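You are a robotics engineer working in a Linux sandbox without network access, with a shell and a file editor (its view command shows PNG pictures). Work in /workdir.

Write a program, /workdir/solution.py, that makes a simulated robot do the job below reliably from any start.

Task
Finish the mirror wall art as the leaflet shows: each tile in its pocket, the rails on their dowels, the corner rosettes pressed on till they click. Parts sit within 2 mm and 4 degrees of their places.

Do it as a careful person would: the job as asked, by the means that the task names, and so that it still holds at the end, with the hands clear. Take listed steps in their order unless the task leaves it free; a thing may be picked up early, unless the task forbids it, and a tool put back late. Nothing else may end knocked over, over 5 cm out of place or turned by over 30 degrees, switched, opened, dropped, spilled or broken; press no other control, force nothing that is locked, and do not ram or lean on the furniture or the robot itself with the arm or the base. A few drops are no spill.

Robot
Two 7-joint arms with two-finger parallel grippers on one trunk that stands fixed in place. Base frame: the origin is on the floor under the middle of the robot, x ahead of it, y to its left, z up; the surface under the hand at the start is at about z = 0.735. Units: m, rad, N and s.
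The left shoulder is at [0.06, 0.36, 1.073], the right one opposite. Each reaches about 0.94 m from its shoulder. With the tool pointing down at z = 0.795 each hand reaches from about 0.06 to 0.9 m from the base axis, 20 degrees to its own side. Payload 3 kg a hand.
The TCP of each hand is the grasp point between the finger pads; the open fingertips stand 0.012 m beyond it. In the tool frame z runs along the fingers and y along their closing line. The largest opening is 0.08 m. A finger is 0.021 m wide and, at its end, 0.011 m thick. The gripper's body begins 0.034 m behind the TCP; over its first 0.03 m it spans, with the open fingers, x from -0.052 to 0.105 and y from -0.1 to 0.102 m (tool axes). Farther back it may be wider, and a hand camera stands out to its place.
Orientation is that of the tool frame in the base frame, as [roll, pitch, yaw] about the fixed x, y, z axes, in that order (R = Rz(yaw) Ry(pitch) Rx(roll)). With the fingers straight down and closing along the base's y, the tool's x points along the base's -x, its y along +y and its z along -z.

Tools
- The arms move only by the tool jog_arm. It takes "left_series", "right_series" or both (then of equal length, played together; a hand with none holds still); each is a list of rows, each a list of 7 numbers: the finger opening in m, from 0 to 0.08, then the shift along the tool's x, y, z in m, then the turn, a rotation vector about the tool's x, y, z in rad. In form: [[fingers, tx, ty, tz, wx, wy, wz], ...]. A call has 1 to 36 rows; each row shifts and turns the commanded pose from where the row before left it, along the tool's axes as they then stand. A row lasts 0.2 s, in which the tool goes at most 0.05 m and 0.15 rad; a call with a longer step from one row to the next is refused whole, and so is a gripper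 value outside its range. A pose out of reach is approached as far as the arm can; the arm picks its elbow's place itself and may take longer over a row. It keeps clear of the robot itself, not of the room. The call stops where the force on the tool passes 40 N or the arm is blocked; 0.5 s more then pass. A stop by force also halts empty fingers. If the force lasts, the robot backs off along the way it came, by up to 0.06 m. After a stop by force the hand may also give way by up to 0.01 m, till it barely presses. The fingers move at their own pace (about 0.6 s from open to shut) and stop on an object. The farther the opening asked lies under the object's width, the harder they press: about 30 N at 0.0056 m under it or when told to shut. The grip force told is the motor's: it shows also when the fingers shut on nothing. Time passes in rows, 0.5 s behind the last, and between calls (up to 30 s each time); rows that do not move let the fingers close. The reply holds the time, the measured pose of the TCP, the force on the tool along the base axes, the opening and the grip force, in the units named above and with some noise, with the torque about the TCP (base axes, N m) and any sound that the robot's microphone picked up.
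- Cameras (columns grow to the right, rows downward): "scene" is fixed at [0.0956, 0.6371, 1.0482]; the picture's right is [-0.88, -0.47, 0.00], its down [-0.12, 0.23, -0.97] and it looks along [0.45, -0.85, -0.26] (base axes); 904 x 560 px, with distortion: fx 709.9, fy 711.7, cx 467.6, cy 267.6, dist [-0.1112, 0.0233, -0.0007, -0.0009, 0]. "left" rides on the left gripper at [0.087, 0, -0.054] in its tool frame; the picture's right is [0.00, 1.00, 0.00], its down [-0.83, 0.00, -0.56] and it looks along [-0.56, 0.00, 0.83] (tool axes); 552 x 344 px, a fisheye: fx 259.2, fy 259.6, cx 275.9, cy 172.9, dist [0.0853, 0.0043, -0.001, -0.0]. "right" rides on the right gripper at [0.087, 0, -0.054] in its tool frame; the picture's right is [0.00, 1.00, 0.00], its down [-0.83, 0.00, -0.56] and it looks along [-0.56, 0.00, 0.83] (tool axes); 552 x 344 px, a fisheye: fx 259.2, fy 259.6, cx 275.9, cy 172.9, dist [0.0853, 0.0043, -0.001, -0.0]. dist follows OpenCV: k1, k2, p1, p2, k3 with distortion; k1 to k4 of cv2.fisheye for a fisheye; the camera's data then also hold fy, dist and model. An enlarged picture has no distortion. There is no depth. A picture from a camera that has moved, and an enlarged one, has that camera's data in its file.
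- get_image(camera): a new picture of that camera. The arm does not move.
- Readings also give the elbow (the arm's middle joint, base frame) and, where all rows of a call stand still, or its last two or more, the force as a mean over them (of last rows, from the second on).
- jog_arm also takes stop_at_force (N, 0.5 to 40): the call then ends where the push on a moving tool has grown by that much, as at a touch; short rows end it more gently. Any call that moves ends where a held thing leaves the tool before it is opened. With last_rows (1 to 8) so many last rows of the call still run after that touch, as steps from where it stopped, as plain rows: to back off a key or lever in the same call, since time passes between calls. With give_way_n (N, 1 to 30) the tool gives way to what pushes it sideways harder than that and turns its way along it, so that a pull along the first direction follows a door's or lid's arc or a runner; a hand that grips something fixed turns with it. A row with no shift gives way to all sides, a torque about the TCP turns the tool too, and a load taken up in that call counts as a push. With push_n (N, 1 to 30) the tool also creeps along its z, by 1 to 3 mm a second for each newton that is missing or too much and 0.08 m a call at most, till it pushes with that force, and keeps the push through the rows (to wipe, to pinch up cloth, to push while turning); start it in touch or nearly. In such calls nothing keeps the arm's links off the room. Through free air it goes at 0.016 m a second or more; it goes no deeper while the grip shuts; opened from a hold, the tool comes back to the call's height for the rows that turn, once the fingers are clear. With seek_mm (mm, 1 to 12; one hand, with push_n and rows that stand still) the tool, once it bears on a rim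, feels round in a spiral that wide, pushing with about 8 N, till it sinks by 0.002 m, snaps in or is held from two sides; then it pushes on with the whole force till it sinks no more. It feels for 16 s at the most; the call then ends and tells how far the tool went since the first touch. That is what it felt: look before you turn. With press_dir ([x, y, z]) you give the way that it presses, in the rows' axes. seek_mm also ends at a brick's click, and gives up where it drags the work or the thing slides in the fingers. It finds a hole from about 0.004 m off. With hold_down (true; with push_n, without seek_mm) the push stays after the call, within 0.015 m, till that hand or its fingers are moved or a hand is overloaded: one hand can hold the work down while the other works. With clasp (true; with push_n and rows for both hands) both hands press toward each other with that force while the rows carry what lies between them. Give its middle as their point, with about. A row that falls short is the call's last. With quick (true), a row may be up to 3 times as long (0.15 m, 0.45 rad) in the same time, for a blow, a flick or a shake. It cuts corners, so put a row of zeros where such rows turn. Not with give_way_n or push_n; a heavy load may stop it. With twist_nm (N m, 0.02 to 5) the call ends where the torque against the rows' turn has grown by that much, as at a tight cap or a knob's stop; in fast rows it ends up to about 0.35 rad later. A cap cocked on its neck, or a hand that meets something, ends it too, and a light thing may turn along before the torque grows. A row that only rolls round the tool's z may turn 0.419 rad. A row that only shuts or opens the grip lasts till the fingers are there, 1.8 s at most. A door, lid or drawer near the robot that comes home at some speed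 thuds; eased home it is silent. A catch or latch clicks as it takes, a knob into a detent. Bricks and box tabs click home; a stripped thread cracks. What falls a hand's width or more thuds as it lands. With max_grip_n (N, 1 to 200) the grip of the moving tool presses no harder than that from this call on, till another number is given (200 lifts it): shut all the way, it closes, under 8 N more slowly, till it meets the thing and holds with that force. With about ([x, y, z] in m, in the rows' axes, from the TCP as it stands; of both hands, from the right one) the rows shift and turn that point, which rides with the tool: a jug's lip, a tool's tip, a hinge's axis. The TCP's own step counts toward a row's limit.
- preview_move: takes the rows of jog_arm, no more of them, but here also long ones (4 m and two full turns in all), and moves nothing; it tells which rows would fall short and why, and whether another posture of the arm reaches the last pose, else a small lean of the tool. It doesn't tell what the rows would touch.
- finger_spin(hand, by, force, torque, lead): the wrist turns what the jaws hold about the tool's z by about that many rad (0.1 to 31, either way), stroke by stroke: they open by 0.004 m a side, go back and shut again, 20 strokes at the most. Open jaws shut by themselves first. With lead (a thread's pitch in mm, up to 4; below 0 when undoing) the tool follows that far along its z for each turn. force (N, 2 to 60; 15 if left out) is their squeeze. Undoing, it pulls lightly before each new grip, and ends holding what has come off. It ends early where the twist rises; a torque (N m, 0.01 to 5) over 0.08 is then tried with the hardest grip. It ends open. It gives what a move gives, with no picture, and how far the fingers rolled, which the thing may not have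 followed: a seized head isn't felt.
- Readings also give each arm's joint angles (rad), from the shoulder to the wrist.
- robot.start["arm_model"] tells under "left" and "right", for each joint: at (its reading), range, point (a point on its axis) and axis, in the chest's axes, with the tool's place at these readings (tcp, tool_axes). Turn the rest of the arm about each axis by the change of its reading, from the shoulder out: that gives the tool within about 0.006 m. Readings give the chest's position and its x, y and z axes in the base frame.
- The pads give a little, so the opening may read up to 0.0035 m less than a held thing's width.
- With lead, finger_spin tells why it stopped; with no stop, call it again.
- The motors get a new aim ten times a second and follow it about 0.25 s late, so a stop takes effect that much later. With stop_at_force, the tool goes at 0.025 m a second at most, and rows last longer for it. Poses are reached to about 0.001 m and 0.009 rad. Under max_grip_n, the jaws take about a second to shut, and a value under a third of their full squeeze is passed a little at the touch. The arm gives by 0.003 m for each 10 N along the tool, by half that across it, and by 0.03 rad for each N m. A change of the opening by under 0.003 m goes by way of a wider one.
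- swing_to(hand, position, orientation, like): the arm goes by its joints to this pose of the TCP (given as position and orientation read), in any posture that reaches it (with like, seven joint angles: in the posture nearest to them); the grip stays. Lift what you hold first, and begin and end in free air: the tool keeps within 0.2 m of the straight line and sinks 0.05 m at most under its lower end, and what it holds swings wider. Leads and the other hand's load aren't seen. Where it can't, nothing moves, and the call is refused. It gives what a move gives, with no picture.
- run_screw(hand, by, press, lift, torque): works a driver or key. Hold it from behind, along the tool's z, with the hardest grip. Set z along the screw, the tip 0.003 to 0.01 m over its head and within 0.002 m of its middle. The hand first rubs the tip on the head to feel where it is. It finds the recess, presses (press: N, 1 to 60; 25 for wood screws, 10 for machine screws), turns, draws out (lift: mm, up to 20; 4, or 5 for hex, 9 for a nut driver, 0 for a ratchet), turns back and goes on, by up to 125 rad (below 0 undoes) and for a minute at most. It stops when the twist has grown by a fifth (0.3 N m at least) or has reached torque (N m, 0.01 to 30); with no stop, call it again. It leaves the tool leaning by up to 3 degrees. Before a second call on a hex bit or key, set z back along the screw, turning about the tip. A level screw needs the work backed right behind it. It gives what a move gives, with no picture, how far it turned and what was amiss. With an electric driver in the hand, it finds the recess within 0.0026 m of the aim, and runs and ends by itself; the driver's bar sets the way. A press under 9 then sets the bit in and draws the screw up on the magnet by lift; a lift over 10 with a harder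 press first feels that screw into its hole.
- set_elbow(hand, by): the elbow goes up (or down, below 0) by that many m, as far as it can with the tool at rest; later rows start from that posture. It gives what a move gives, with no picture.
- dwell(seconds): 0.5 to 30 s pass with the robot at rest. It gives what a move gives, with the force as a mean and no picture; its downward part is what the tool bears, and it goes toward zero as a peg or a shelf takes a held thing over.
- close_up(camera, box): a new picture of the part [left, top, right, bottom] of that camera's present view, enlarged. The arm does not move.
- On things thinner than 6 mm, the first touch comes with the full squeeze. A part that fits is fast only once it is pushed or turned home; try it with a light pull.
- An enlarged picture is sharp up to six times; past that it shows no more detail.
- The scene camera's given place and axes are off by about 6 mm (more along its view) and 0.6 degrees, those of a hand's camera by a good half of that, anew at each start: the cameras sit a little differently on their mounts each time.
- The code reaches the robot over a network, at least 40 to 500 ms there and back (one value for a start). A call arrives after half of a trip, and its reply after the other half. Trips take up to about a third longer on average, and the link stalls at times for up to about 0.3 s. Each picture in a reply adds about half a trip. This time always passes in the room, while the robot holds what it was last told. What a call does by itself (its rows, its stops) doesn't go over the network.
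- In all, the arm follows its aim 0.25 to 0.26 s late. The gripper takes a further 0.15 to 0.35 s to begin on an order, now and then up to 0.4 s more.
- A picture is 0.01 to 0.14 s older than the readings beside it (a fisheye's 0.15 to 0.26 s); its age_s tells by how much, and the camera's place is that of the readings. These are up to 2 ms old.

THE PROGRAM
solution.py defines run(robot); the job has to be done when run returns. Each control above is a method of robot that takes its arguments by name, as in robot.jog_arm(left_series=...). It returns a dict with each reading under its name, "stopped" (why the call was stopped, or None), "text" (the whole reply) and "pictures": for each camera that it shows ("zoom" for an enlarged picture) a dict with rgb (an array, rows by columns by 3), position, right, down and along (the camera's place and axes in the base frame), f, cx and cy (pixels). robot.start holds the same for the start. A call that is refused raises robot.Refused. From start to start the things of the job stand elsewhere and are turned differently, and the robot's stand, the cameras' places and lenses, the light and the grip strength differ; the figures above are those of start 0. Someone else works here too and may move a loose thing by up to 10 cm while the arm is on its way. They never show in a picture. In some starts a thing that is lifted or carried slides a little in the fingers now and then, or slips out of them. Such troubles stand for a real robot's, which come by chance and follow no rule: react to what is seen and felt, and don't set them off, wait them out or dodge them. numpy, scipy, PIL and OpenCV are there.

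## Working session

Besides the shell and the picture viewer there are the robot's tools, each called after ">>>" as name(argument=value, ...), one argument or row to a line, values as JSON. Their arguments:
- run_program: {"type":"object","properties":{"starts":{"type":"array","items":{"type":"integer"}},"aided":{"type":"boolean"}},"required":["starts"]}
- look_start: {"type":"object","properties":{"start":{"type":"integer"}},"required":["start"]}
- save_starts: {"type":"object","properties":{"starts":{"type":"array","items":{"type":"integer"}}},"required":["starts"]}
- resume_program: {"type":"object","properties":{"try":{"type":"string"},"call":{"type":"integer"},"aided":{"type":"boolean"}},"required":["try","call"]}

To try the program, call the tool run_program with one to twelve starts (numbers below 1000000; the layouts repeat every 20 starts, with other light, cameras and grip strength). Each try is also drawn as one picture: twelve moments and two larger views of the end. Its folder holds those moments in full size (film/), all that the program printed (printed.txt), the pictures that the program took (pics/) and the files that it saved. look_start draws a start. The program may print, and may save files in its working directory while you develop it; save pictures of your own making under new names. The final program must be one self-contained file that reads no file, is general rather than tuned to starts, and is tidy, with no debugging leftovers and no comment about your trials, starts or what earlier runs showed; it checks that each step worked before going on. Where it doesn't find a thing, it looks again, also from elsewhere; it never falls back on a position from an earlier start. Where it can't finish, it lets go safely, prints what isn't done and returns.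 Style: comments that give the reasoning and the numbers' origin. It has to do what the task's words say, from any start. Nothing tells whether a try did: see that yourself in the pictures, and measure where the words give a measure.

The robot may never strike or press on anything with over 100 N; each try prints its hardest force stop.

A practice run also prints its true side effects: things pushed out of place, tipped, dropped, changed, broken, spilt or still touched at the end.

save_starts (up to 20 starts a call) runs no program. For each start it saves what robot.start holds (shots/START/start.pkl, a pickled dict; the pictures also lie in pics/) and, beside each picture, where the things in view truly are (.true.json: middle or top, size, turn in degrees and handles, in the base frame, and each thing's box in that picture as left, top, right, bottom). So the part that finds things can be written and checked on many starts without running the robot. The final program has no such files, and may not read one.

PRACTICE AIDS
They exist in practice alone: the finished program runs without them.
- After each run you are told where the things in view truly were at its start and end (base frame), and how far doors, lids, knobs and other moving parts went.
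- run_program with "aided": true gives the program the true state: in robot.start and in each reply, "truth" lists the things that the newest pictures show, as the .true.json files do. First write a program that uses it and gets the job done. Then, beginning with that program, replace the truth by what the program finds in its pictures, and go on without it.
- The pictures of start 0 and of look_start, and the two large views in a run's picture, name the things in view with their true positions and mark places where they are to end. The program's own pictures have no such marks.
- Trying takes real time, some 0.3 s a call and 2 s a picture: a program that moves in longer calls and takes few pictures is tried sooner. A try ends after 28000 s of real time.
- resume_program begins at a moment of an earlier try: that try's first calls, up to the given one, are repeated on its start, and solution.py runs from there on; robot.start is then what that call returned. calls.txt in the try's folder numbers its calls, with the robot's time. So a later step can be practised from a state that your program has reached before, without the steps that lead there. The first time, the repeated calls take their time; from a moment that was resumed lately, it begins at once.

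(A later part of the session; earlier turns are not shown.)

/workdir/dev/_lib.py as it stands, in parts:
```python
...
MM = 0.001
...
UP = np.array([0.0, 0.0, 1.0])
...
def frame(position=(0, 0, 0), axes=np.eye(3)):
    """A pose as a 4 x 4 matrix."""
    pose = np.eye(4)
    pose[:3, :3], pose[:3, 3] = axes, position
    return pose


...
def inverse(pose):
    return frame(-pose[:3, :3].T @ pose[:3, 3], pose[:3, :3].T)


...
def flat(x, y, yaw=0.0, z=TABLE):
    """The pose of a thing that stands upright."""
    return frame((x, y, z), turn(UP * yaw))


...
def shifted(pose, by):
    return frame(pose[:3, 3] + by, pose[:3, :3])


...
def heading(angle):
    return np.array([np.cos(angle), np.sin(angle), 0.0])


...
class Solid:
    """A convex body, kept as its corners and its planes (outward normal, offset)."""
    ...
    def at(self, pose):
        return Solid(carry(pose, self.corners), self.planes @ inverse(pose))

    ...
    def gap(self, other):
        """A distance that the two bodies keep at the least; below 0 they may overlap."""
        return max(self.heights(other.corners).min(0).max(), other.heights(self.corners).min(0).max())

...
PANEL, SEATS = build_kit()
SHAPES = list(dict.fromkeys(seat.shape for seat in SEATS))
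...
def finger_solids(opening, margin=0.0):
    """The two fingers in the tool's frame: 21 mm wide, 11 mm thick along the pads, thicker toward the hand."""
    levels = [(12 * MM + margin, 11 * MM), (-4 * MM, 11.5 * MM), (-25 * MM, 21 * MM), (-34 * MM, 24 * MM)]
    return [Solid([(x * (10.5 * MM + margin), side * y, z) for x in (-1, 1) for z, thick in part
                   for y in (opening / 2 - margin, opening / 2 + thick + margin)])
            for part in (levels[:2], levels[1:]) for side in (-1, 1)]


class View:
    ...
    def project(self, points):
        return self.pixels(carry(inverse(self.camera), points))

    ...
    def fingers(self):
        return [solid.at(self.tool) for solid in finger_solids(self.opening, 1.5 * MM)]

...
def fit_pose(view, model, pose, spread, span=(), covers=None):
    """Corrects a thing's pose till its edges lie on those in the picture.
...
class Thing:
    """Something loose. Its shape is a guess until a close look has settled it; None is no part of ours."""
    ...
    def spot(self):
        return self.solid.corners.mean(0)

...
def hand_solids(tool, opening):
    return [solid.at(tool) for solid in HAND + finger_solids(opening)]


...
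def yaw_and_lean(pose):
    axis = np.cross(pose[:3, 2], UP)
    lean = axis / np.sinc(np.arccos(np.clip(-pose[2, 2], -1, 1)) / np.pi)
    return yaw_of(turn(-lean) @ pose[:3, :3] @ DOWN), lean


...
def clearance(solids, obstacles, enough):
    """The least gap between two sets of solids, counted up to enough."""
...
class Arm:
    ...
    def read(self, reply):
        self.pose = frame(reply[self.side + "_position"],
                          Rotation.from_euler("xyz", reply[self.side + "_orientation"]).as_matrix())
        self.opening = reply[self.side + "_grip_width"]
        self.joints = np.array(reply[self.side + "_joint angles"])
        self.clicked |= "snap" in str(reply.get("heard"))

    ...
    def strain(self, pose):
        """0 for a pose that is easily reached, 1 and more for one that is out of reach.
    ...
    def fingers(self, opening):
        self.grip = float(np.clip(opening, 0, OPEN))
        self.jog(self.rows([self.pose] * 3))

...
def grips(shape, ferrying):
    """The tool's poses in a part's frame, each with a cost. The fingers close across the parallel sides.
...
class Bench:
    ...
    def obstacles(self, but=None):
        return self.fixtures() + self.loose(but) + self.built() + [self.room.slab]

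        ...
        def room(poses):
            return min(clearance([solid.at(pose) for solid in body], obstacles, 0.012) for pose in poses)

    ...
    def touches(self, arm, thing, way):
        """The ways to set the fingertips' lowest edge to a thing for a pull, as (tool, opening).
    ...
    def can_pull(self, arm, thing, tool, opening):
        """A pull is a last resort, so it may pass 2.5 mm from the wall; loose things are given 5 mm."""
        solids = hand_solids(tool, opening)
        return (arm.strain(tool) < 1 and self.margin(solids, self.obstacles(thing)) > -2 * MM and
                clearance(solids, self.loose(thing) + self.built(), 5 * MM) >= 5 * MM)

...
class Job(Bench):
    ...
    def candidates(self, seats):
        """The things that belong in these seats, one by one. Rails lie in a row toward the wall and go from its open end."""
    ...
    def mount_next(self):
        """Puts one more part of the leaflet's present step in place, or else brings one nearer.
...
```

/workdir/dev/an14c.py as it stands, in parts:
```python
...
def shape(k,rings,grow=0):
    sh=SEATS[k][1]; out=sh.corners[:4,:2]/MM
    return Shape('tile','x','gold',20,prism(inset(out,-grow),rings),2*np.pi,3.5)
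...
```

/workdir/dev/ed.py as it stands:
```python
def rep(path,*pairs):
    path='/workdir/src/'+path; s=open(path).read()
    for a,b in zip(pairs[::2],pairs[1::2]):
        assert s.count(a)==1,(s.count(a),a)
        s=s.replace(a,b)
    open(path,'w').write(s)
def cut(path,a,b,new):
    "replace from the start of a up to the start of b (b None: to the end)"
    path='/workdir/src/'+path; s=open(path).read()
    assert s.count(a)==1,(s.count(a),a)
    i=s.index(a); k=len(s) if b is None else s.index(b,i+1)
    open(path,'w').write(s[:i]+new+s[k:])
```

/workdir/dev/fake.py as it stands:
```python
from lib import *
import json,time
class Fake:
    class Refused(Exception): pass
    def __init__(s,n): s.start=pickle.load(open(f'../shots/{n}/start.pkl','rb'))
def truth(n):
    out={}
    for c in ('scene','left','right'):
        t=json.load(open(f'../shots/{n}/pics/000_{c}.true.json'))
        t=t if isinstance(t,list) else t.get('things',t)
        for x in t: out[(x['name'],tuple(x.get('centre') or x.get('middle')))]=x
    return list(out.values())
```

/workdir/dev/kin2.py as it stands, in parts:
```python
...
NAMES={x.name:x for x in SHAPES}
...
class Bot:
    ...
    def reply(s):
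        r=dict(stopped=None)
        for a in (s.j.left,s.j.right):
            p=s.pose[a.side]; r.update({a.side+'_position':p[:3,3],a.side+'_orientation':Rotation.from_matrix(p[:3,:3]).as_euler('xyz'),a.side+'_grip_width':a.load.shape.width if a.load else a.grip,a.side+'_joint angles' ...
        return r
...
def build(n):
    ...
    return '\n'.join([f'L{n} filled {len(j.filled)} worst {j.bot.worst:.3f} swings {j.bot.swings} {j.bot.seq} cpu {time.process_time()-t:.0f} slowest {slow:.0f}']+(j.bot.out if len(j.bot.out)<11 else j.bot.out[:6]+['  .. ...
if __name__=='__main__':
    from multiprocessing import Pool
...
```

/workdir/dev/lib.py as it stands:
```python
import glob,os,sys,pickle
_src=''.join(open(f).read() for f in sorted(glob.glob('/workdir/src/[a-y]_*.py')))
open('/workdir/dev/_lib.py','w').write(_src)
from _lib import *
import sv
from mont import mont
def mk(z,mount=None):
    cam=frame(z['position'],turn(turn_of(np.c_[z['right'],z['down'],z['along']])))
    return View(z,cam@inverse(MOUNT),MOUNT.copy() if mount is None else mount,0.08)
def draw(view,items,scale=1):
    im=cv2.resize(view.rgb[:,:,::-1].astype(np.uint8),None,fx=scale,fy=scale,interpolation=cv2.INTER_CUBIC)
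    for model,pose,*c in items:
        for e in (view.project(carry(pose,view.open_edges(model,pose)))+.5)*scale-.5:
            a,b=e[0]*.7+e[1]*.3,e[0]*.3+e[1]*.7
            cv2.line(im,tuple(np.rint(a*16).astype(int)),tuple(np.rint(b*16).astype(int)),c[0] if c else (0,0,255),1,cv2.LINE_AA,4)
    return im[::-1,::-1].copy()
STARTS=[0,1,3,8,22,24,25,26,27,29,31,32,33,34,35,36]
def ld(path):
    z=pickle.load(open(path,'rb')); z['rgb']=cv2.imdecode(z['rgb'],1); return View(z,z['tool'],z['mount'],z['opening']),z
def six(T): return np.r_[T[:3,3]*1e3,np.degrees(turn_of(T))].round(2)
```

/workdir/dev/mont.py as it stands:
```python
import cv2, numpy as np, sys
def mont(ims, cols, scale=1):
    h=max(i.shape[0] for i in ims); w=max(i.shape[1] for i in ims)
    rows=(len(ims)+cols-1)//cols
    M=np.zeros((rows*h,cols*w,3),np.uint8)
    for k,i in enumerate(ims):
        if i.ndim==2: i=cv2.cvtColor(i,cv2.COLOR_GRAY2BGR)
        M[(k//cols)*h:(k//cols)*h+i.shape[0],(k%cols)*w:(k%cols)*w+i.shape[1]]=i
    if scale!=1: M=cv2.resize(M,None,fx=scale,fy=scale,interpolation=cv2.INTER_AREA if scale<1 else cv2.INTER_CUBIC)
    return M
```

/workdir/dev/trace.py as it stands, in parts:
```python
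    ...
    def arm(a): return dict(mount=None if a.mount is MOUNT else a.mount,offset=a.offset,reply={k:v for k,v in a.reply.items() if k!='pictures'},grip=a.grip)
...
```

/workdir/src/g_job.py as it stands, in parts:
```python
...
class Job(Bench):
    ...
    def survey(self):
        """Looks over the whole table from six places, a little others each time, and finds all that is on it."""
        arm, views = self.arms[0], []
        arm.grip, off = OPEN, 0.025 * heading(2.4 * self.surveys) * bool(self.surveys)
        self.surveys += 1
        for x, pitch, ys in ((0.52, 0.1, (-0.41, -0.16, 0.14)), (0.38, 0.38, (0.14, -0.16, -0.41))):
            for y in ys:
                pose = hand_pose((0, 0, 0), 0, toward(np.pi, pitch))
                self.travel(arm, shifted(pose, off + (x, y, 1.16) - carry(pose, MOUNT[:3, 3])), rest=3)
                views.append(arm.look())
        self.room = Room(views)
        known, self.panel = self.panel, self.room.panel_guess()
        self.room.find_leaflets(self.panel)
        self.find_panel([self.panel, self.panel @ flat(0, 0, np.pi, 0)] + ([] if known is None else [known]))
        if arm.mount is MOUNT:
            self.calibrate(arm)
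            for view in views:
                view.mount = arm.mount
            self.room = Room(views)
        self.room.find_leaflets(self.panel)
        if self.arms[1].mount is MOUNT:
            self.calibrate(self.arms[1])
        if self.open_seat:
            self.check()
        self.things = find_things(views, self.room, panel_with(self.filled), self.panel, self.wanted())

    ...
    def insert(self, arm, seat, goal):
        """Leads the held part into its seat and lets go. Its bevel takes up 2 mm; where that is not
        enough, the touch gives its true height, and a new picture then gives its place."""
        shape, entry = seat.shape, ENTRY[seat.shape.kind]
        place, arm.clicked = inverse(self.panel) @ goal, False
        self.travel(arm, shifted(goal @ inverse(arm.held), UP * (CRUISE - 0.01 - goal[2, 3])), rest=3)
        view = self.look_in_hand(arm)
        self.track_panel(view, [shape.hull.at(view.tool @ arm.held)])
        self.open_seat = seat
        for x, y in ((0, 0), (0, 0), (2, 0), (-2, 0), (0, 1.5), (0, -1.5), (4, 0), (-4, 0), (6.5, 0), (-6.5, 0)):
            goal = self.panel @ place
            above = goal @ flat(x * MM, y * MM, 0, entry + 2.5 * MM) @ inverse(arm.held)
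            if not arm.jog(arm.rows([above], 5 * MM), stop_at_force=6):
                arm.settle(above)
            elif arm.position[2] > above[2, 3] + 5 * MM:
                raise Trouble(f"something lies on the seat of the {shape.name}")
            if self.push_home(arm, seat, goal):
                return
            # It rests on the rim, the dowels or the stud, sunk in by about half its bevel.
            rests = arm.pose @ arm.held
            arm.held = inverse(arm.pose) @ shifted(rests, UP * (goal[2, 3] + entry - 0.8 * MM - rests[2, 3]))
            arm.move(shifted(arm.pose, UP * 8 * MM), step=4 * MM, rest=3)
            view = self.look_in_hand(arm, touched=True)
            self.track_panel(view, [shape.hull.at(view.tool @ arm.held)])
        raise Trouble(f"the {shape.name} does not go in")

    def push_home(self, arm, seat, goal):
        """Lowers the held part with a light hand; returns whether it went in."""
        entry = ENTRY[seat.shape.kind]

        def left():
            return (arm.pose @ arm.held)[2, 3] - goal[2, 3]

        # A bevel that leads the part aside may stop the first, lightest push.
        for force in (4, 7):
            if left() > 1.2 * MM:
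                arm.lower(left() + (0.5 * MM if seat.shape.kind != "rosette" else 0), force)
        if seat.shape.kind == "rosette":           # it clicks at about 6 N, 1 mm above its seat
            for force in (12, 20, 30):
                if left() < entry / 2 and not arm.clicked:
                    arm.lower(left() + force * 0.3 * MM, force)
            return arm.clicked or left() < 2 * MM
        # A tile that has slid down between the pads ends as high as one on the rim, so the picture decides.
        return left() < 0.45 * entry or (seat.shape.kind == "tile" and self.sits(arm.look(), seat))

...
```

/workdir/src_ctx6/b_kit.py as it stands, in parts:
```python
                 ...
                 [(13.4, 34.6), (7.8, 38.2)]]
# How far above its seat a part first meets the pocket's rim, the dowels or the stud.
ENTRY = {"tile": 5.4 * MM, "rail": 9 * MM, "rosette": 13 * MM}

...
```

View /workdir/runs/031_start6/film.png

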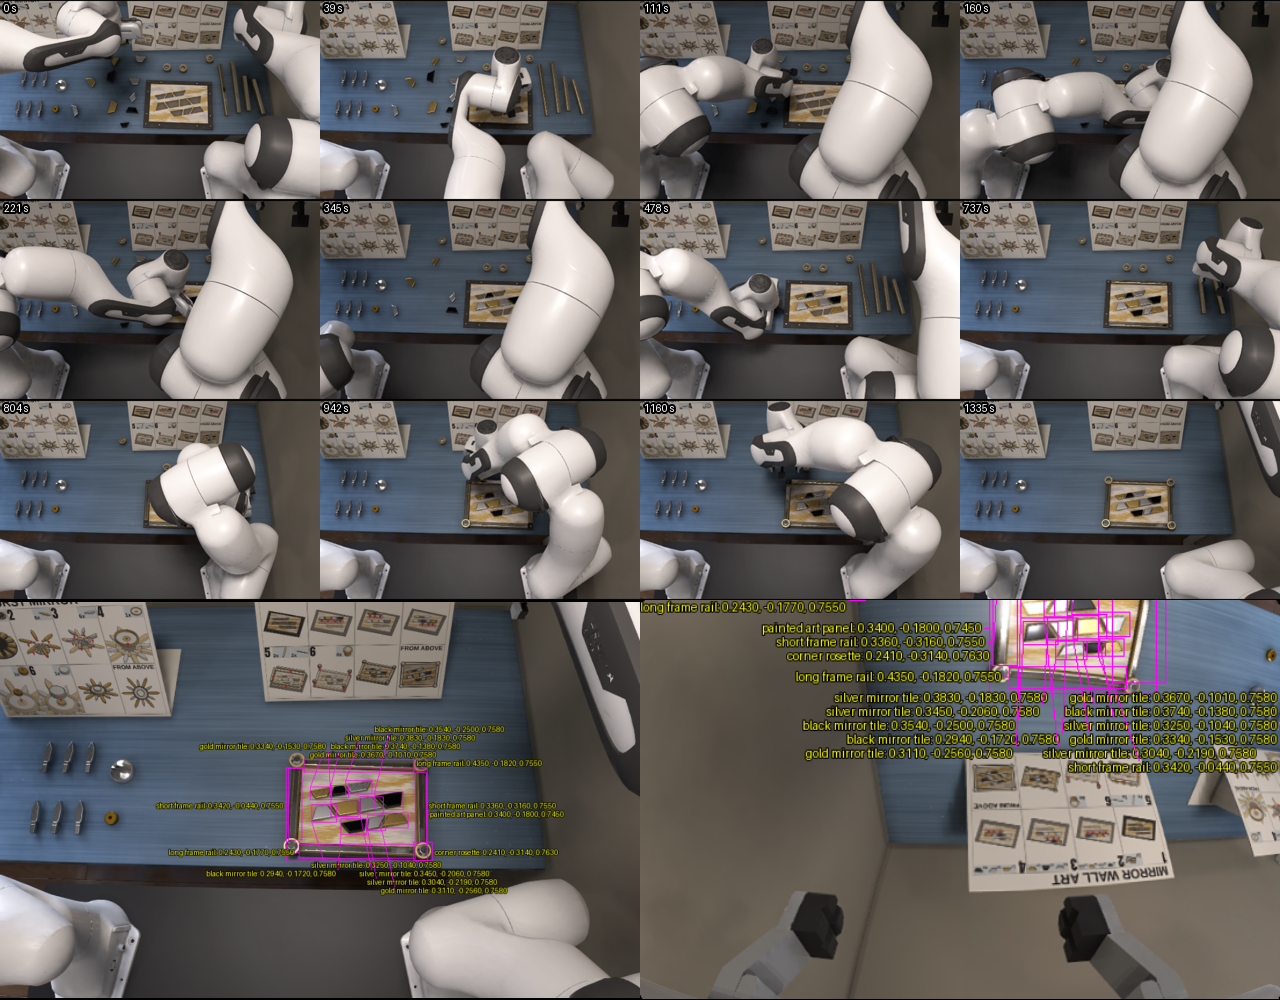

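```bash
cd /workdir/runs/031_start6; grep -n "c37[0-8] \|c53[0-9] \|c54[0-2] \|c58[5-9] \|c59[0-3] \|c60[0-3] \|c6[89][0-9] " log.txt | cut -c1-190 | head -60; awk '$1>=372 && $1<=377 || $1>=534 && $1<=542|| $1>=599 && $1<=603' joints.txt | cut -c1-200; sed -n '1p' calls.txt | cut -c1-200
```

```text
249:650s c371    swing [-1.0, -0.7, 1.2, 2.5, 0.7, 1.1, 0.6] -> [0.2, -0.3, 0.0, 2.5, 0.0, 0.9, -0.3] off 0.019
250:650s c372 take right <short rail 0.85 [0.392, -0.483]> [-45.0, 0.0, 18.6, -0.0] 0.03
251:655s c374     fit v70 short rail 0.876 [-0.0, 0.2, 0.0, 0.0, 0.0, -0.0]
252:658s c376     lower 22.9 6 -> True 18.0 [0.5, 1.0, 0.3]
253:658s c376 TROUBLE something is in the way of the fingers at the short rail
254:662s c378 survey
347:933s c532  inspect v98 <rosette 0.83 [0.508, -0.126]> True [507.6, -125.8, 734.8, -0.0] []
348:933s c533 take right <rosette 0.83 [0.508, -0.126]> [0.0, 0.0, 36.0, -22.5] 0.048
349:940s c535     fit v99 rosette 0.777 [0.2, 0.1, -0.0, -0.0, 0.0, -0.0]
350:944s c537     lower 22.0 6 -> False 21.9 [-0.3, 0.6, -0.8]
351:946s c539   held [0.1, 0.0, 36.6] lean 0.005 0.034 25.7
352:946s c539 insert right seat17 [438.4, -45.8, 744.0, -1.4]
353:949s c541     fit v100 rosette 0.707 [-0.6, -0.2, -0.0, 0.0, -0.0, 0.0]
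354:949s c541     fit v100 panel 0.66 [0.3, 0.2, -0.0, 0.0, -0.0, 0.3]
355:949s c541     fit v100 panel 0.667 [0.4, 0.4, -0.0, 0.0, -0.0, 0.4]
356:951s c542 TROUBLE something lies on the seat of the rosette
357:951s c542 set_down right [507.8, -125.7, 734.8, -0.0]
379:1028s c587     lower 22.4 6 -> False 23.6 [0.8, -0.5, -0.8]
380:1031s c590   held [0.1, 0.0, 36.0] lean 0.002 0.035 25.3
381:1031s c590 insert right seat17 [438.2, -46.5, 744.0, -1.2]
382:1034s c592     fit v114 rosette 0.733 [0.4, -0.2, -0.0, 0.0, -0.0, 0.0]
383:1034s c592     fit v114 panel 0.742 [-0.0, 0.2, 0.0, -0.0, 0.0, 0.1]
384:1034s c592     fit v114 panel 0.742 [0.0, 0.2, 0.0, -0.0, 0.0, 0.1]
385:1036s c593 TROUBLE something lies on the seat of the rosette
386:1036s c593 set_down right [505.8, -126.3, 734.8, -0.0]
389:1055s c603 TROUBLE the right arm finds no way
390:1055s c603 survey
438:1184s c681     fit v143 rosette 0.73 [-0.0, 0.2, -0.0, -0.0, 0.0, 0.0]
439:1190s c685     lower 22.2 6 -> False 22.3 [-0.6, 0.5, 0.2]
440:1193s c688   held [0.1, 0.0, 35.6] lean 0.002 0.035 24.7
441:1193s c688 insert right seat17 [438.2, -46.3, 744.0, -1.3]
442:1196s c690     fit v144 rosette 0.729 [0.3, -0.2, -0.0, -0.0, -0.0, 0.0]
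443:1196s c690     fit v144 panel 0.759 [0.0, 0.4, 0.0, 0.0, 0.0, 0.1]
444:1196s c690     fit v144 panel 0.759 [0.0, 0.5, 0.0, 0.0, 0.0, 0.1]
445:1202s c694     lower 15.5 4 -> True 5.4 [-0.3, -0.2, -0.3]
446:1205s c695     lower 10.1 7 -> False 9.2 [-0.5, 0.0, -0.2]
447:1207s c696    heard snap
448:1207s c696     lower 4.5 12 -> False 1.2 [-2.2, 1.0, 9.7]
449:1207s c696   push True [0.2, -0.2, -0.3, 0.1, -0.2, 0.1]
373 655 right [437.5, -481.6, 781.6, -178.1] [-0.033, 0.405, -0.218, 2.379, -0.063, 0.848, -0.234] [0.2558, -0.385, 1.3304]
375 656 right [436.6, -481.4, 776.5, -178.1] [-0.035, 0.417, -0.216, 2.379, -0.061, 0.836, -0.234] [0.2634, -0.3852, 1.3297]
376 658 right [437.2, -480.6, 758.5, -178.1] [-0.038, 0.468, -0.208, 2.365, -0.051, 0.799, -0.234] [0.273, -0.3844, 1.3197]
377 660 right [437.2, -480.7, 758.5, -178.1] [-0.038, 0.468, -0.206, 2.365, -0.051, 0.799, -0.234] [0.273, -0.3844, 1.3197]
534 940 right [506.7, -126.4, 800.2, -22.6] [0.538, 0.394, -0.049, 2.367, 0.049, 0.386, -2.3] [0.2305, -0.263, 1.3318]
536 942 right [507.9, -125.7, 792.8, -22.6] [0.536, 0.417, -0.045, 2.358, 0.051, 0.372, -2.302] [0.2368, -0.2586, 1.3242]
537 944 right [509.2, -124.9, 770.9, -22.6] [0.527, 0.478, -0.037, 2.337, 0.051, 0.332, -2.3] [0.2528, -0.2553, 1.3164]
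538 945 right [507.5, -125.8, 771.5, -22.6] [0.532, 0.473, -0.042, 2.349, 0.045, 0.316, -2.295] [0.249, -0.2516, 1.3147]
539 946 right [507.5, -125.8, 771.4, -22.6] [0.532, 0.473, -0.04, 2.349, 0.045, 0.316, -2.295] [0.249, -0.2516, 1.3147]
540 949 right [440.6, -45.6, 819.2, -23.4] [0.668, 0.323, 0.021, 2.416, -0.002, 0.4, -2.044] [0.1985, -0.2452, 1.3467]
542 951 right [435.7, -46.5, 802.3, -24.0] [0.716, 0.361, -0.017, 2.419, 0.023, 0.363, -2.046] [0.2057, -0.2382, 1.3399]
599 1047 right [505.6, -124.7, 850.9, -179.9] [0.628, 0.264, -0.134, 2.386, 0.077, 0.496, 0.429] [0.1968, -0.2705, 1.358]
600 1052 right [617.7, -390.5, 1099.4, -179.9] [0.304, 0.075, -0.367, 1.887, 0.023, 1.283, -0.073] [0.1643, -0.3598, 1.3819]
602 1055 right [616.5, -139.8, 1095.8, 179.9] [0.503, 0.199, -0.15, 1.728, 0.066, 1.318, 0.337] [0.1906, -0.3033, 1.3673]
1 3.0 s jog_arm
```

```bash
cd /workdir/dev; grep -n "c39[0-9] \|c40[0-9] \|c41[0-2] " ../runs/031_start6/log.txt | cut -c1-170; awk '$1>=404 && $1<=413' ../runs/031_start6/joints.txt | cut -c1-100; grep -n "def finger_solids" -A14 ../src/c_vision.py; python3 - <<'E'
from lib import *
v,z=ld('../runs/031_start6/v70.pkl'); v2,z=ld('../runs/031_start6/v69.pkl')
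cv2.imwrite('o.png',np.hstack([draw(v,[]),draw(v2,[])]))
E
```

```text
255:689s c393     fit v77 panel 0.845 [-0.8, 1.7, -0.0, -0.0, 0.0, -1.1]
256:689s c393     fit v77 panel 0.789 [0.8, -1.8, -0.0, 0.0, 0.0, -1.1]
257:689s c393     fit v77 panel 0.845 [0.0, -0.0, -0.0, -0.0, 0.0, 0.0]
258:689s c393  room 0.21 -0.588 4 [339.5, -179.5, 735.0, -91.1] <rosette 0.68 [0.507, -0.126]> <rosette 0.74 [0.505, -0.199]> <rosette 0.77 [0.554, -0.324]> <short rail 0
259:689s c393 state 12
260:700s c395    swing [0.1, -0.3, 0.1, 2.5, 0.0, 0.9, 0.5] -> [-0.9, -0.7, 1.1, 2.5, 0.7, 1.1, 0.2] off 0.043
261:704s c398  inspect v78 <short rail 0.85 [0.392, -0.482]> True [391.7, -482.5, 735.0, -178.3] []
262:707s c401  inspect v79 <short rail 0.88 [0.377, -0.537]> True [377.1, -537.3, 734.9, -172.0] []
263:714s c403    swing [-1.0, -0.7, 1.1, 2.5, 0.7, 1.1, 0.2] -> [0.2, -0.3, 0.0, 2.5, 0.0, 0.9, -0.3] off 0.014
264:714s c404 take right <short rail 0.85 [0.392, -0.482]> [-45.0, 0.0, 17.2, -0.0] 0.03
265:718s c406     fit v80 short rail 0.88 [-0.0, 0.5, 0.0, 0.0, 0.0, 0.0]
266:725s c411     lower 21.9 6 -> False 22.3 [-0.5, 0.1, 0.5]
267:726s c412   held [39.5, -0.0, 27.1] lean 0.244 0.018 24.8
268:726s c412 set_down right [380.0, -460.0, 735.0, -178.3]
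405 718 right [435.1, -481.9, 784.6, -178.3] [-0.056, 0.302, -0.218, 2.562, -0.019, 0.524, -0.284] [
407 720 right [438.2, -482.0, 773.2, -178.2] [-0.063, 0.34, -0.208, 2.55, -0.005, 0.492, -0.293] [0.
408 721 right [436.3, -480.8, 774.2, -178.2] [-0.059, 0.337, -0.209, 2.552, -0.009, 0.503, -0.288] [
409 722 right [437.1, -481.0, 773.1, -178.2] [-0.059, 0.342, -0.208, 2.548, -0.007, 0.503, -0.29] [0
410 723 right [437.2, -481.8, 774.2, -178.2] [-0.063, 0.335, -0.209, 2.553, -0.007, 0.492, -0.293] [
411 725 right [436.7, -481.6, 751.9, -178.2] [-0.077, 0.407, -0.19, 2.538, 0.012, 0.438, -0.304] [0.
412 726 right [436.6, -481.6, 751.8, -178.2] [-0.075, 0.407, -0.19, 2.538, 0.012, 0.44, -0.304] [0.2
413 729 right [428.3, -459.8, 771.9, -178.3] [-0.035, 0.321, -0.192, 2.592, -0.005, 0.478, -0.248] [
10:def finger_solids(opening, margin=0.0):
11-    """The two fingers in the tool's frame: 21 mm wide, 11 mm thick along the pads, thicker toward the hand."""
12-    levels = [(12 * MM + margin, 11 * MM), (-4 * MM, 11.5 * MM), (-25 * MM, 21 * MM), (-34 * MM, 24 * MM)]
13-    return [Solid([(x * (10.5 * MM + margin), side * y, z) for x in (-1, 1) for z, thick in part
14-                   for y in (opening / 2 - margin, opening / 2 + thick + margin)])
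15-            for part in (levels[:2], levels[1:]) for side in (-1, 1)]
16-
17-
18-class View:
19-    """An enlarged picture (it has no distortion) with the pose of the tool that took it."""
20-
21-    def __init__(self, picture, tool, mount, opening):
22-        self.rgb = np.asarray(picture["rgb"], np.float32)
23-        # The root evens out the contrast between the black tiles and the glare of the mirrors.
24-        self.tone = cv2.GaussianBlur(16 * np.sqrt(self.rgb + 4), (0, 0), 0.7)
```

View /workdir/dev/o.png

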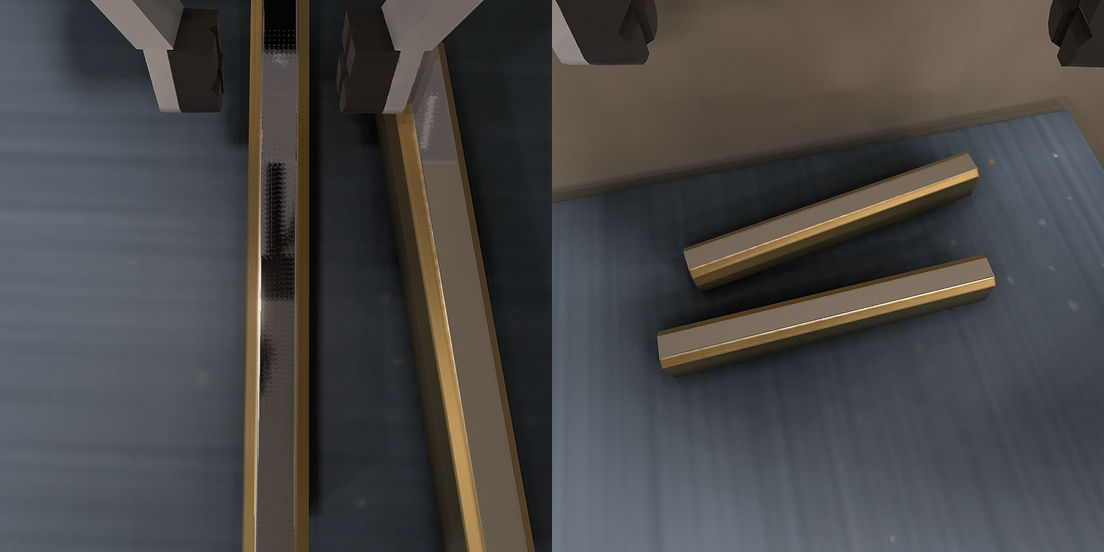

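```bash
cd /workdir/dev; grep -n "inspect.*rail" ../runs/031_start6/log.txt | cut -c1-170; sed -n 250,252p ../runs/031_start6/log.txt; python3 - <<'E'
from lib import *
v,z=ld('../runs/031_start6/v70.pkl')
print(z['opening'],six(v.tool),yaw_and_lean(v.tool))
sr=[s for s in SHAPES if s.name=='short rail'][0]
for c in ((.3917,-.4825,-178.3),(.377,-.535,-171)):
    p,m=fit_pose(v,sr,flat(c[0],c[1],np.radians(c[2])),np.array([0,2e-3,0,0,0,.02]),np.array([0,4e-3,0,0,0,.04]),v.fingers()); print(six(p),m)
tool=frame((.4372,-.4806,.7585),v.tool[:3,:3])
for k,s in enumerate(hand_solids(tool,.03)): print(k,round(s.gap(sr.hull.at(p))*1e3,1),end=' | ')
class M: pass
f=v.fingers(); im=cv2.resize(v.rgb[:,:,::-1].astype(np.uint8),None,fx=2,fy=2)
for s in finger_solids(z['opening']):
    px=(v.project(s.at(v.tool).corners)+.5)*2
    cv2.polylines(im,[cv2.convexHull(px.astype(np.int32))],True,(0,0,255),1)
cv2.imwrite('o.png',im[::-1,::-1][:400])
E
```

```text
211:547s c311  inspect v60 <long rail 0.82 [0.41, -0.381]> True [410.5, -380.6, 735.0, -175.3] [[0.66, 'short rail']]
229:593s c338  inspect v64 <long rail 0.94 [0.423, -0.436]> True [422.7, -436.3, 734.7, -177.7] [[0.8, 'short rail']]
247:639s c366  inspect v68 <short rail 0.85 [0.392, -0.483]> True [391.8, -482.8, 735.0, -178.2] []
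248:643s c369  inspect v69 <short rail 0.92 [0.377, -0.535]> True [376.6, -535.4, 735.0, -170.3] []
261:704s c398  inspect v78 <short rail 0.85 [0.392, -0.482]> True [391.7, -482.5, 735.0, -178.3] []
262:707s c401  inspect v79 <short rail 0.88 [0.377, -0.537]> True [377.1, -537.3, 734.9, -172.0] []
271:737s c419  inspect v81 <short rail 0.82 [0.38, -0.46]> True [380.3, -460.4, 734.9, -178.4] []
294:814s c455  inspect v85 <short rail 0.79 [0.365, -0.441]> True [364.7, -441.2, 734.9, -171.8] []
650s c372 take right <short rail 0.85 [0.392, -0.483]> [-45.0, 0.0, 18.6, -0.0] 0.03
655s c374     fit v70 short rail 0.876 [-0.0, 0.2, 0.0, 0.0, 0.0, -0.0]
658s c376     lower 22.9 6 -> True 18.0 [0.5, 1.0, 0.3]
0.0298 [ 4.3692e+02 -4.8144e+02  7.8148e+02  2.5400e+00 -1.5138e+02  3.4000e-01] (np.float64(0.03355560544309255), array([-0.01271562,  0.49892425,  0.        ]))
[ 391.71 -482.97  735.      0.     -0.   -178.18] 0.878591279295923
[ 377.1  -535.65  735.     -0.      0.   -170.37] 0.8382307486526017
0 25.5 | 1 33.1 | 2 28.5 | 3 59.3 | 4 96.5 | 5 151.5 | 6 7.5 | 7 48.6 | 8 4.7 | 9 48.1 | 
```

View /workdir/dev/o.png

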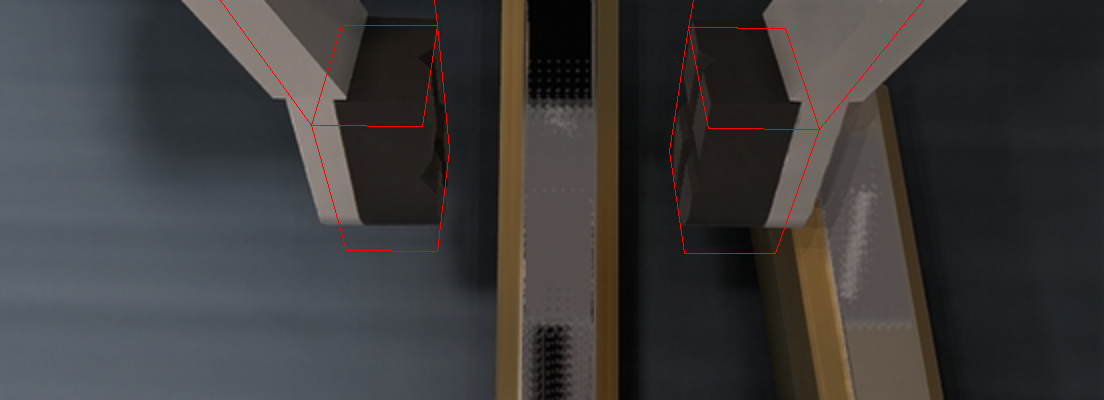

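```bash
cd /workdir/dev; grep -n "ENTRY\|def fingers" -A0 ../src/*.py; grep -n "def fingers" -A4 ../src/c_vision.py; cat > _e.py <<'E'
from ed import *
cut('c_vision.py','def finger_solids','class View','''def finger_solids(opening, margin=0.0):
    """The two fingers in the tool's frame: 21 mm wide and 11 mm thick at the end. Pictures show them thicker above it."""
    pad, shank = [(12 * MM + margin, 11 * MM), (9 * MM, 15 * MM), (-4 * MM, 16.5 * MM)], [(-4 * MM, 18 * MM), (-34 * MM, 28 * MM)]
    return [Solid([(x * (10.5 * MM + margin), side * y, z) for x in (-1, 1) for z, thick in part
                   for y in (opening / 2 - margin, opening / 2 + thick + margin)])
            for part in (pad, shank) for side in (-1, 1)]


''')
rep('b_kit.py','''# How far above its seat a part first meets the pocket's rim, the dowels or the stud.
ENTRY = {"tile": 5.4 * MM, "rail": 9 * MM, "rosette": 13 * MM}''','''# How far above its seat a part can come to rest: on the pocket's rim, on the dowels, on the stud or the rails' ends.
RESTS = {"tile": [5.4 * MM], "rail": [9 * MM], "rosette": [13 * MM, 22 * MM]}''')
rep('g_job.py','''        shape, entry = seat.shape, ENTRY[seat.shape.kind]
''','''        shape, rests = seat.shape, RESTS[seat.shape.kind]
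''','entry + 2.5 * MM) @','rests[-1] + 2.5 * MM) @',
'''            # It rests on the rim, the dowels or the stud, sunk in by about half its bevel.
            rests = arm.pose @ arm.held
            arm.held = inverse(arm.pose) @ shifted(rests, UP * (goal[2, 3] + entry - 0.8 * MM - rests[2, 3]))
''','''            # It has come to rest above its seat, sunk in by about half its bevel.
            pose = arm.pose @ arm.held
            error = min(goal[2, 3] + np.array(rests) - 0.8 * MM - pose[2, 3], key=abs)
            arm.held = inverse(arm.pose) @ shifted(pose, UP * error)
''','entry = ENTRY[seat.shape.kind]\n','entry = RESTS[seat.shape.kind][0]\n',
'0.025 * heading(2.4 * self.surveys) * bool(self.surveys)','0.015 * (heading(0.8 + 2.4 * self.surveys) - heading(0.8))      # never farther out')
E
python3 _e.py; export OMP_NUM_THREADS=1 OPENBLAS_NUM_THREADS=1; (python3 an35.py 4 > a4.txt 2>&1; python3 an35.py 14 > a14.txt 2>&1 ) & (python3 an35.py 8 > a8.txt 2>&1;  python3 an35.py 18 > a18.txt 2>&1); wait; cut -c1-220 a4.txt a8.txt a14.txt a18.txt; python3 st2.py 4 8 14 18 2 11
```

```text
../src/b_kit.py:32:ENTRY = {"tile": 5.4 * MM, "rail": 9 * MM, "rosette": 13 * MM}
--
../src/c_vision.py:50:    def fingers(self):
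--
../src/e_arm.py:262:    def fingers(self, opening):
--
../src/g_job.py:319:        shape, entry = seat.shape, ENTRY[seat.shape.kind]
--
../src/g_job.py:344:        entry = ENTRY[seat.shape.kind]
50:    def fingers(self):
51-        return [solid.at(self.tool) for solid in finger_solids(self.opening, 1.5 * MM)]
52-
53-    def open_edges(self, model, pose, covers=()):
54-        """The model's edges that are in the picture and neither behind itself nor behind the covers."""
no part for step 3 is within reach

gold tile 47 x 20 [0.608 0.153 0.742] 65.0
right picks 0 0 seats 0 table 0 touch [0, 2, 0, 0, 1, 0] drags 0
left picks 0 0 seats 0 table 0 touch [0, 0, 0, 0, 0, 0] drags 0
[('black tile 55 x 24', [0.507, 0.153]), ('rosette', [0.518, -0.191]), ('long rail', [0.361, -0.435]), ('silver tile 45 x 24', [0.427, 0.164]), ('gold tile 47 x 20', [0.608, 0.153]), ('rosette', [0.578, -0.105]), ('roset
no part for step 3 is within reach
  right black tile 40 x 20 [ 0.66 -0.05] lean 0.25 open 4 -> seat5
  DRAG left silver tile 57 x 20 [0.86  0.022] wall 711 press lean 0.70 shift [-19. -46.]
silver tile 57 x 20 [ 0.841 -0.024  0.742] -170.0
right picks 0 0 seats 0 table 0 touch [0, 0, 0, 0, 0, 0] drags 0
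left picks 0 0 seats 0 table 0 touch [2, 2, 4, 0, 2, 0] drags 0
[('black tile 55 x 24', [0.526, 0.177]), ('gold tile 58 x 24', [0.531, 0.091]), ('silver tile 45 x 24', [0.565, -0.076]), ('long rail', [0.625, -0.475]), ('rosette', [0.661, -0.1]), ('long rail', [0.632, -0.53]), ('short
no part for step 5 is within reach
  DRAG right short rail [ 0.359 -0.517] wall 74 hook lean 0.30 shift [-19.  98.]
  raise elbow
  !! right gap -0.081@(0, 3) miss 0.565 low 0.000 hand 0.020 from [ 0.34 -0.44  0.81] to [ 0.48 -0.25  1.01] q [-2.4  0.   2.9  2.6  2.9 -0.6 -1.5] load None
short rail [ 0.228 -0.433  0.746] -91.0
right picks 0 0 seats 0 table 0 touch [12, 13, 13, 0, 0, 0] drags 4
    0.79 3.12 0.5 [ 0.1   -0.002  0.   ] route True True -0.031 -0.031
    0.79 3.12 0.5 [ 0.075 -0.001  0.   ] route True True -0.031 -0.031
    0.79 3.12 0.5 [ 0.05  -0.001  0.   ] route True True -0.031 -0.031
left picks 0 0 seats 0 table 0 touch [0, 3, 3, 0, 0, 0] drags 0
[('rosette', [0.545, -0.169]), ('rosette', [0.575, -0.399]), ('rosette', [0.574, -0.108]), ('short rail', [0.228, -0.433]), ('rosette', [0.575, 0.01])]
no part for step 5 is within reach
  DRAG left silver tile 45 x 24 [0.626 0.147] wall 786 press lean 0.20 shift [-38. -92.]
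  right long rail [ 0.38 -0.47] lean 0.50 open 12 -> seat11
  DRAG right short rail [ 0.323 -0.54 ] wall 100 hook lean 0.30 shift [26. 97.]
short rail [ 0.376 -0.622  0.746] 177.0
right picks 0 0 seats 0 table 0 touch [0, 0, 0, 0, 2, 2] drags 1
    0.71 -1.63 0.85 [-0.063  0.041  0.   ] route True True 0.012 -0.275
left picks 0 0 seats 0 table 0 touch [0, 0, 0, 0, 0, 0] drags 0
[('rosette', [0.544, -0.332]), ('rosette', [0.576, -0.079]), ('rosette', [0.504, -0.564]), ('rosette', [0.306, -0.012]), ('short rail', [0.376, -0.622])]
```

View /workdir/dev/o.png

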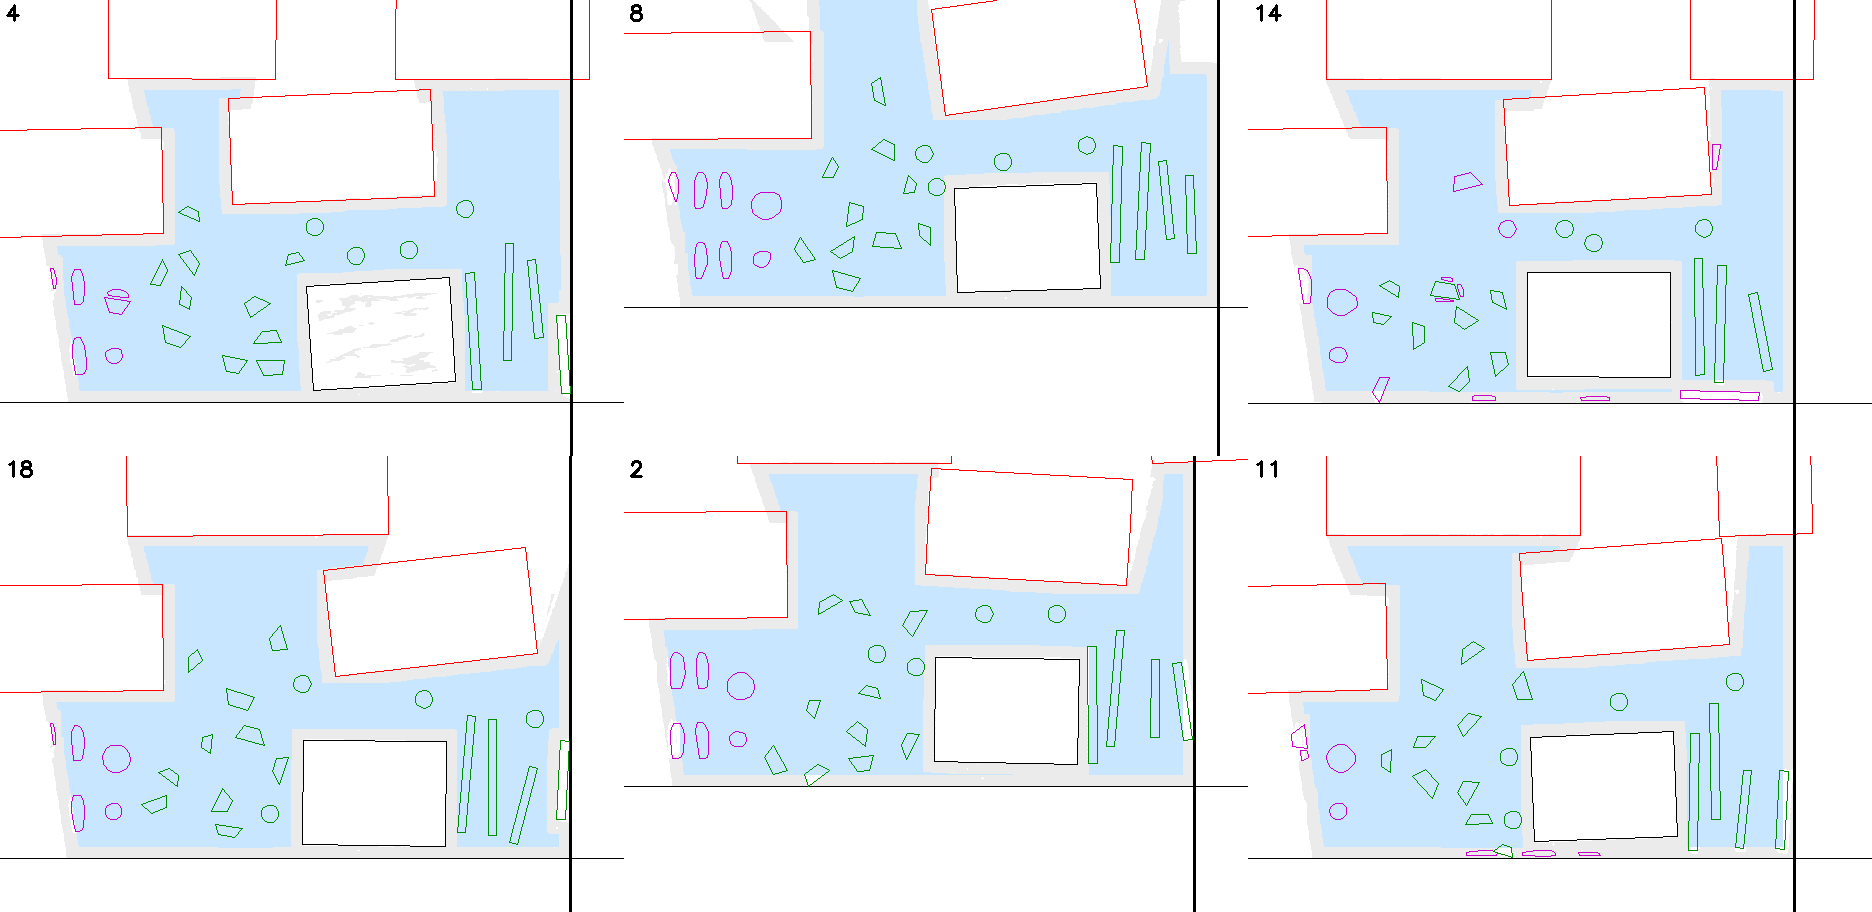

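```bash
cd /workdir/dev; cat > stuck.py <<'E'
"runs a layout until stuck and pickles that state"
from kin2 import *
def stuck(n):
    j=build(n)
    try:
        for k in range(40):
            if len(j.filled)<18: j.mount_next()
    except Trouble as e: pass
    pickle.dump(([SEATS.index(s) for s in j.filled],[(t.shape and t.shape.name,t.pose,t.solid.corners,t.settled,t.moves) for t in j.things],j.bot.q,j.bot.pose,j.working.side),open(f'stuck{n}.pkl','wb'))
def load(n):
    j=build(n); f,th,q,pose,w=pickle.load(open(f'stuck{n}.pkl','rb')); j.filled=[SEATS[i] for i in f]; j.things=[]
    for name,p,c,settled,moves in th:
        t=Thing([(0.8,NAMES[name],p)] if name else [],Solid(c)); t.settled=True; t.moves=moves; j.things.append(t)
    j.bot.q,j.bot.pose,j.working=q,pose,getattr(j,w)
    for a in j.arms: a.read(j.bot.reply())
    empty=[s for s in SEATS if s not in j.filled]
    return j,list(j.candidates([s for s in empty if s.step==empty[0].step]))[0]
if __name__=='__main__':
    from multiprocessing import Pool
    Pool(2).map(stuck,[int(a) for a in sys.argv[1:]])
E
export OMP_NUM_THREADS=1 OPENBLAS_NUM_THREADS=1; python3 stuck.py 4 8 14 18; cat > an36.py <<'E'
from stuck import *
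for n in (4,8):
    j,t=load(n); ob=j.obstacles(t); print(n,t.spot.round(3),[l.corners[:,:2].min(0).round(2).tolist()+l.corners[:,:2].max(0).round(2).tolist() for l in j.room.leaflets[:2]])
    for a in j.arms:
        r=[]
        for cost,g in grips(t.shape,True):
            H=hand_solids(t.pose@g,t.shape.width+.006); G=np.array([[h.gap(o) for o in ob] for h in H]); k=np.unravel_index(G.argmin(),G.shape)
            y,l=yaw_and_lean(t.pose@g)
            if abs(g[0,3])<1e-6: r.append((round(float(y),1),round(float((t.pose@g)[2,0]),2),round(float(a.strain(t.pose@g)),1),round(float(G.min()*1e3)),int(k[0]),int(k[1])))
        print(a.side,r)
        for way in np.arange(16)*np.pi/8:
            T=list(j.touches(a,t,way))
            far=[]
            for tool,op in T:
                ok=[j.can_pull(a,t,shifted(tool,s*heading(way)),op) for s in np.arange(.01,.101,.01)]+[False]; far.append(ok.index(False))
            free=[clearance([t.shape.hull.at(shifted(t.pose,s*heading(way)))],ob[:-1],.01)>=.004 for s in np.arange(.01,.101,.01)]+[False]
            if 6<=way/np.pi*8<=12: print('   ',round(np.degrees(way)),far,free.index(False))
E
python3 an36.py
```

```text
4 [0.608 0.153 0.742] [[0.88, -0.68, 1.11, -0.27], [0.62, -0.35, 0.86, 0.08]]
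right [(1.1, 0.0, 0.0, -8, 5, 4), (1.1, 0.25, 1.4, -51, 5, 4), (1.1, 0.48, 3.1, -73, 5, 4), (1.1, -0.25, 0.0, -17, 4, 2), (1.1, -0.48, 0.0, -27, 0, 2), (-2.0, -0.0, 1.0, -44, 3, 4), (-2.0, 0.25, 1.1, -26, 3, 4), (-2.0, 0.48, 1.1, -27, 1, 2), (-2.0, -0.25, 1.4, -56, 3, 4), (-2.0, -0.48, 3.1, -75, 4, 4)]
    135 [] 3
    158 [] 6
    180 [] 6
    202 [] 9
    225 [] 10
    247 [] 10
    270 [] 8
left [(1.1, 0.0, 0.2, -8, 5, 4), (1.1, 0.25, 0.0, -51, 5, 4), (1.1, 0.48, 0.0, -73, 5, 4), (1.1, -0.25, 0.4, -17, 4, 2), (1.1, -0.48, 0.7, -27, 0, 2), (-2.0, -0.0, 0.0, -44, 3, 4), (-2.0, 0.25, 0.0, -26, 3, 4), (-2.0, 0.48, 0.0, -27, 1, 2), (-2.0, -0.25, 0.0, -56, 3, 4), (-2.0, -0.48, 0.0, -75, 4, 4)]
    135 [] 3
    158 [] 6
    180 [] 6
    202 [] 9
    225 [] 10
    247 [] 10
    270 [] 8
8 [ 0.841 -0.024  0.742] [[0.81, -0.54, 1.09, -0.09], [0.76, 0.16, 0.99, 0.58]]
right [(-3.0, -0.0, 3.1, -14, 1, 1), (-3.0, 0.25, 1.7, -15, 1, 1), (-3.0, 0.48, 0.7, -15, 1, 1), (-3.0, -0.25, 4.8, -14, 1, 1), (-3.0, -0.48, 6.6, -14, 1, 1), (0.2, 0.0, 3.1, -14, 0, 1), (0.2, 0.25, 4.8, -14, 0, 1), (0.2, 0.48, 6.6, -14, 0, 1), (0.2, -0.25, 1.7, -15, 0, 1), (0.2, -0.48, 0.7, -15, 0, 1)]
    135 [] 10
    158 [] 10
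    180 [] 10
    202 [] 6
    225 [] 10
    247 [] 8
    270 [] 7
left [(-3.0, -0.0, 3.8, -14, 1, 1), (-3.0, 0.25, 2.6, -15, 1, 1), (-3.0, 0.48, 1.8, -15, 1, 1), (-3.0, -0.25, 5.2, -14, 1, 1), (-3.0, -0.48, 6.7, -14, 1, 1), (0.2, 0.0, 3.8, -14, 0, 1), (0.2, 0.25, 5.2, -14, 0, 1), (0.2, 0.48, 6.7, -14, 0, 1), (0.2, -0.25, 2.6, -15, 0, 1), (0.2, -0.48, 1.8, -15, 0, 1)]
    135 [] 10
    158 [1, 1] 10
    180 [1, 1] 10
    202 [1, 1] 6
    225 [0, 0] 10
    247 [0, 0] 8
    270 [0, 0] 7
```

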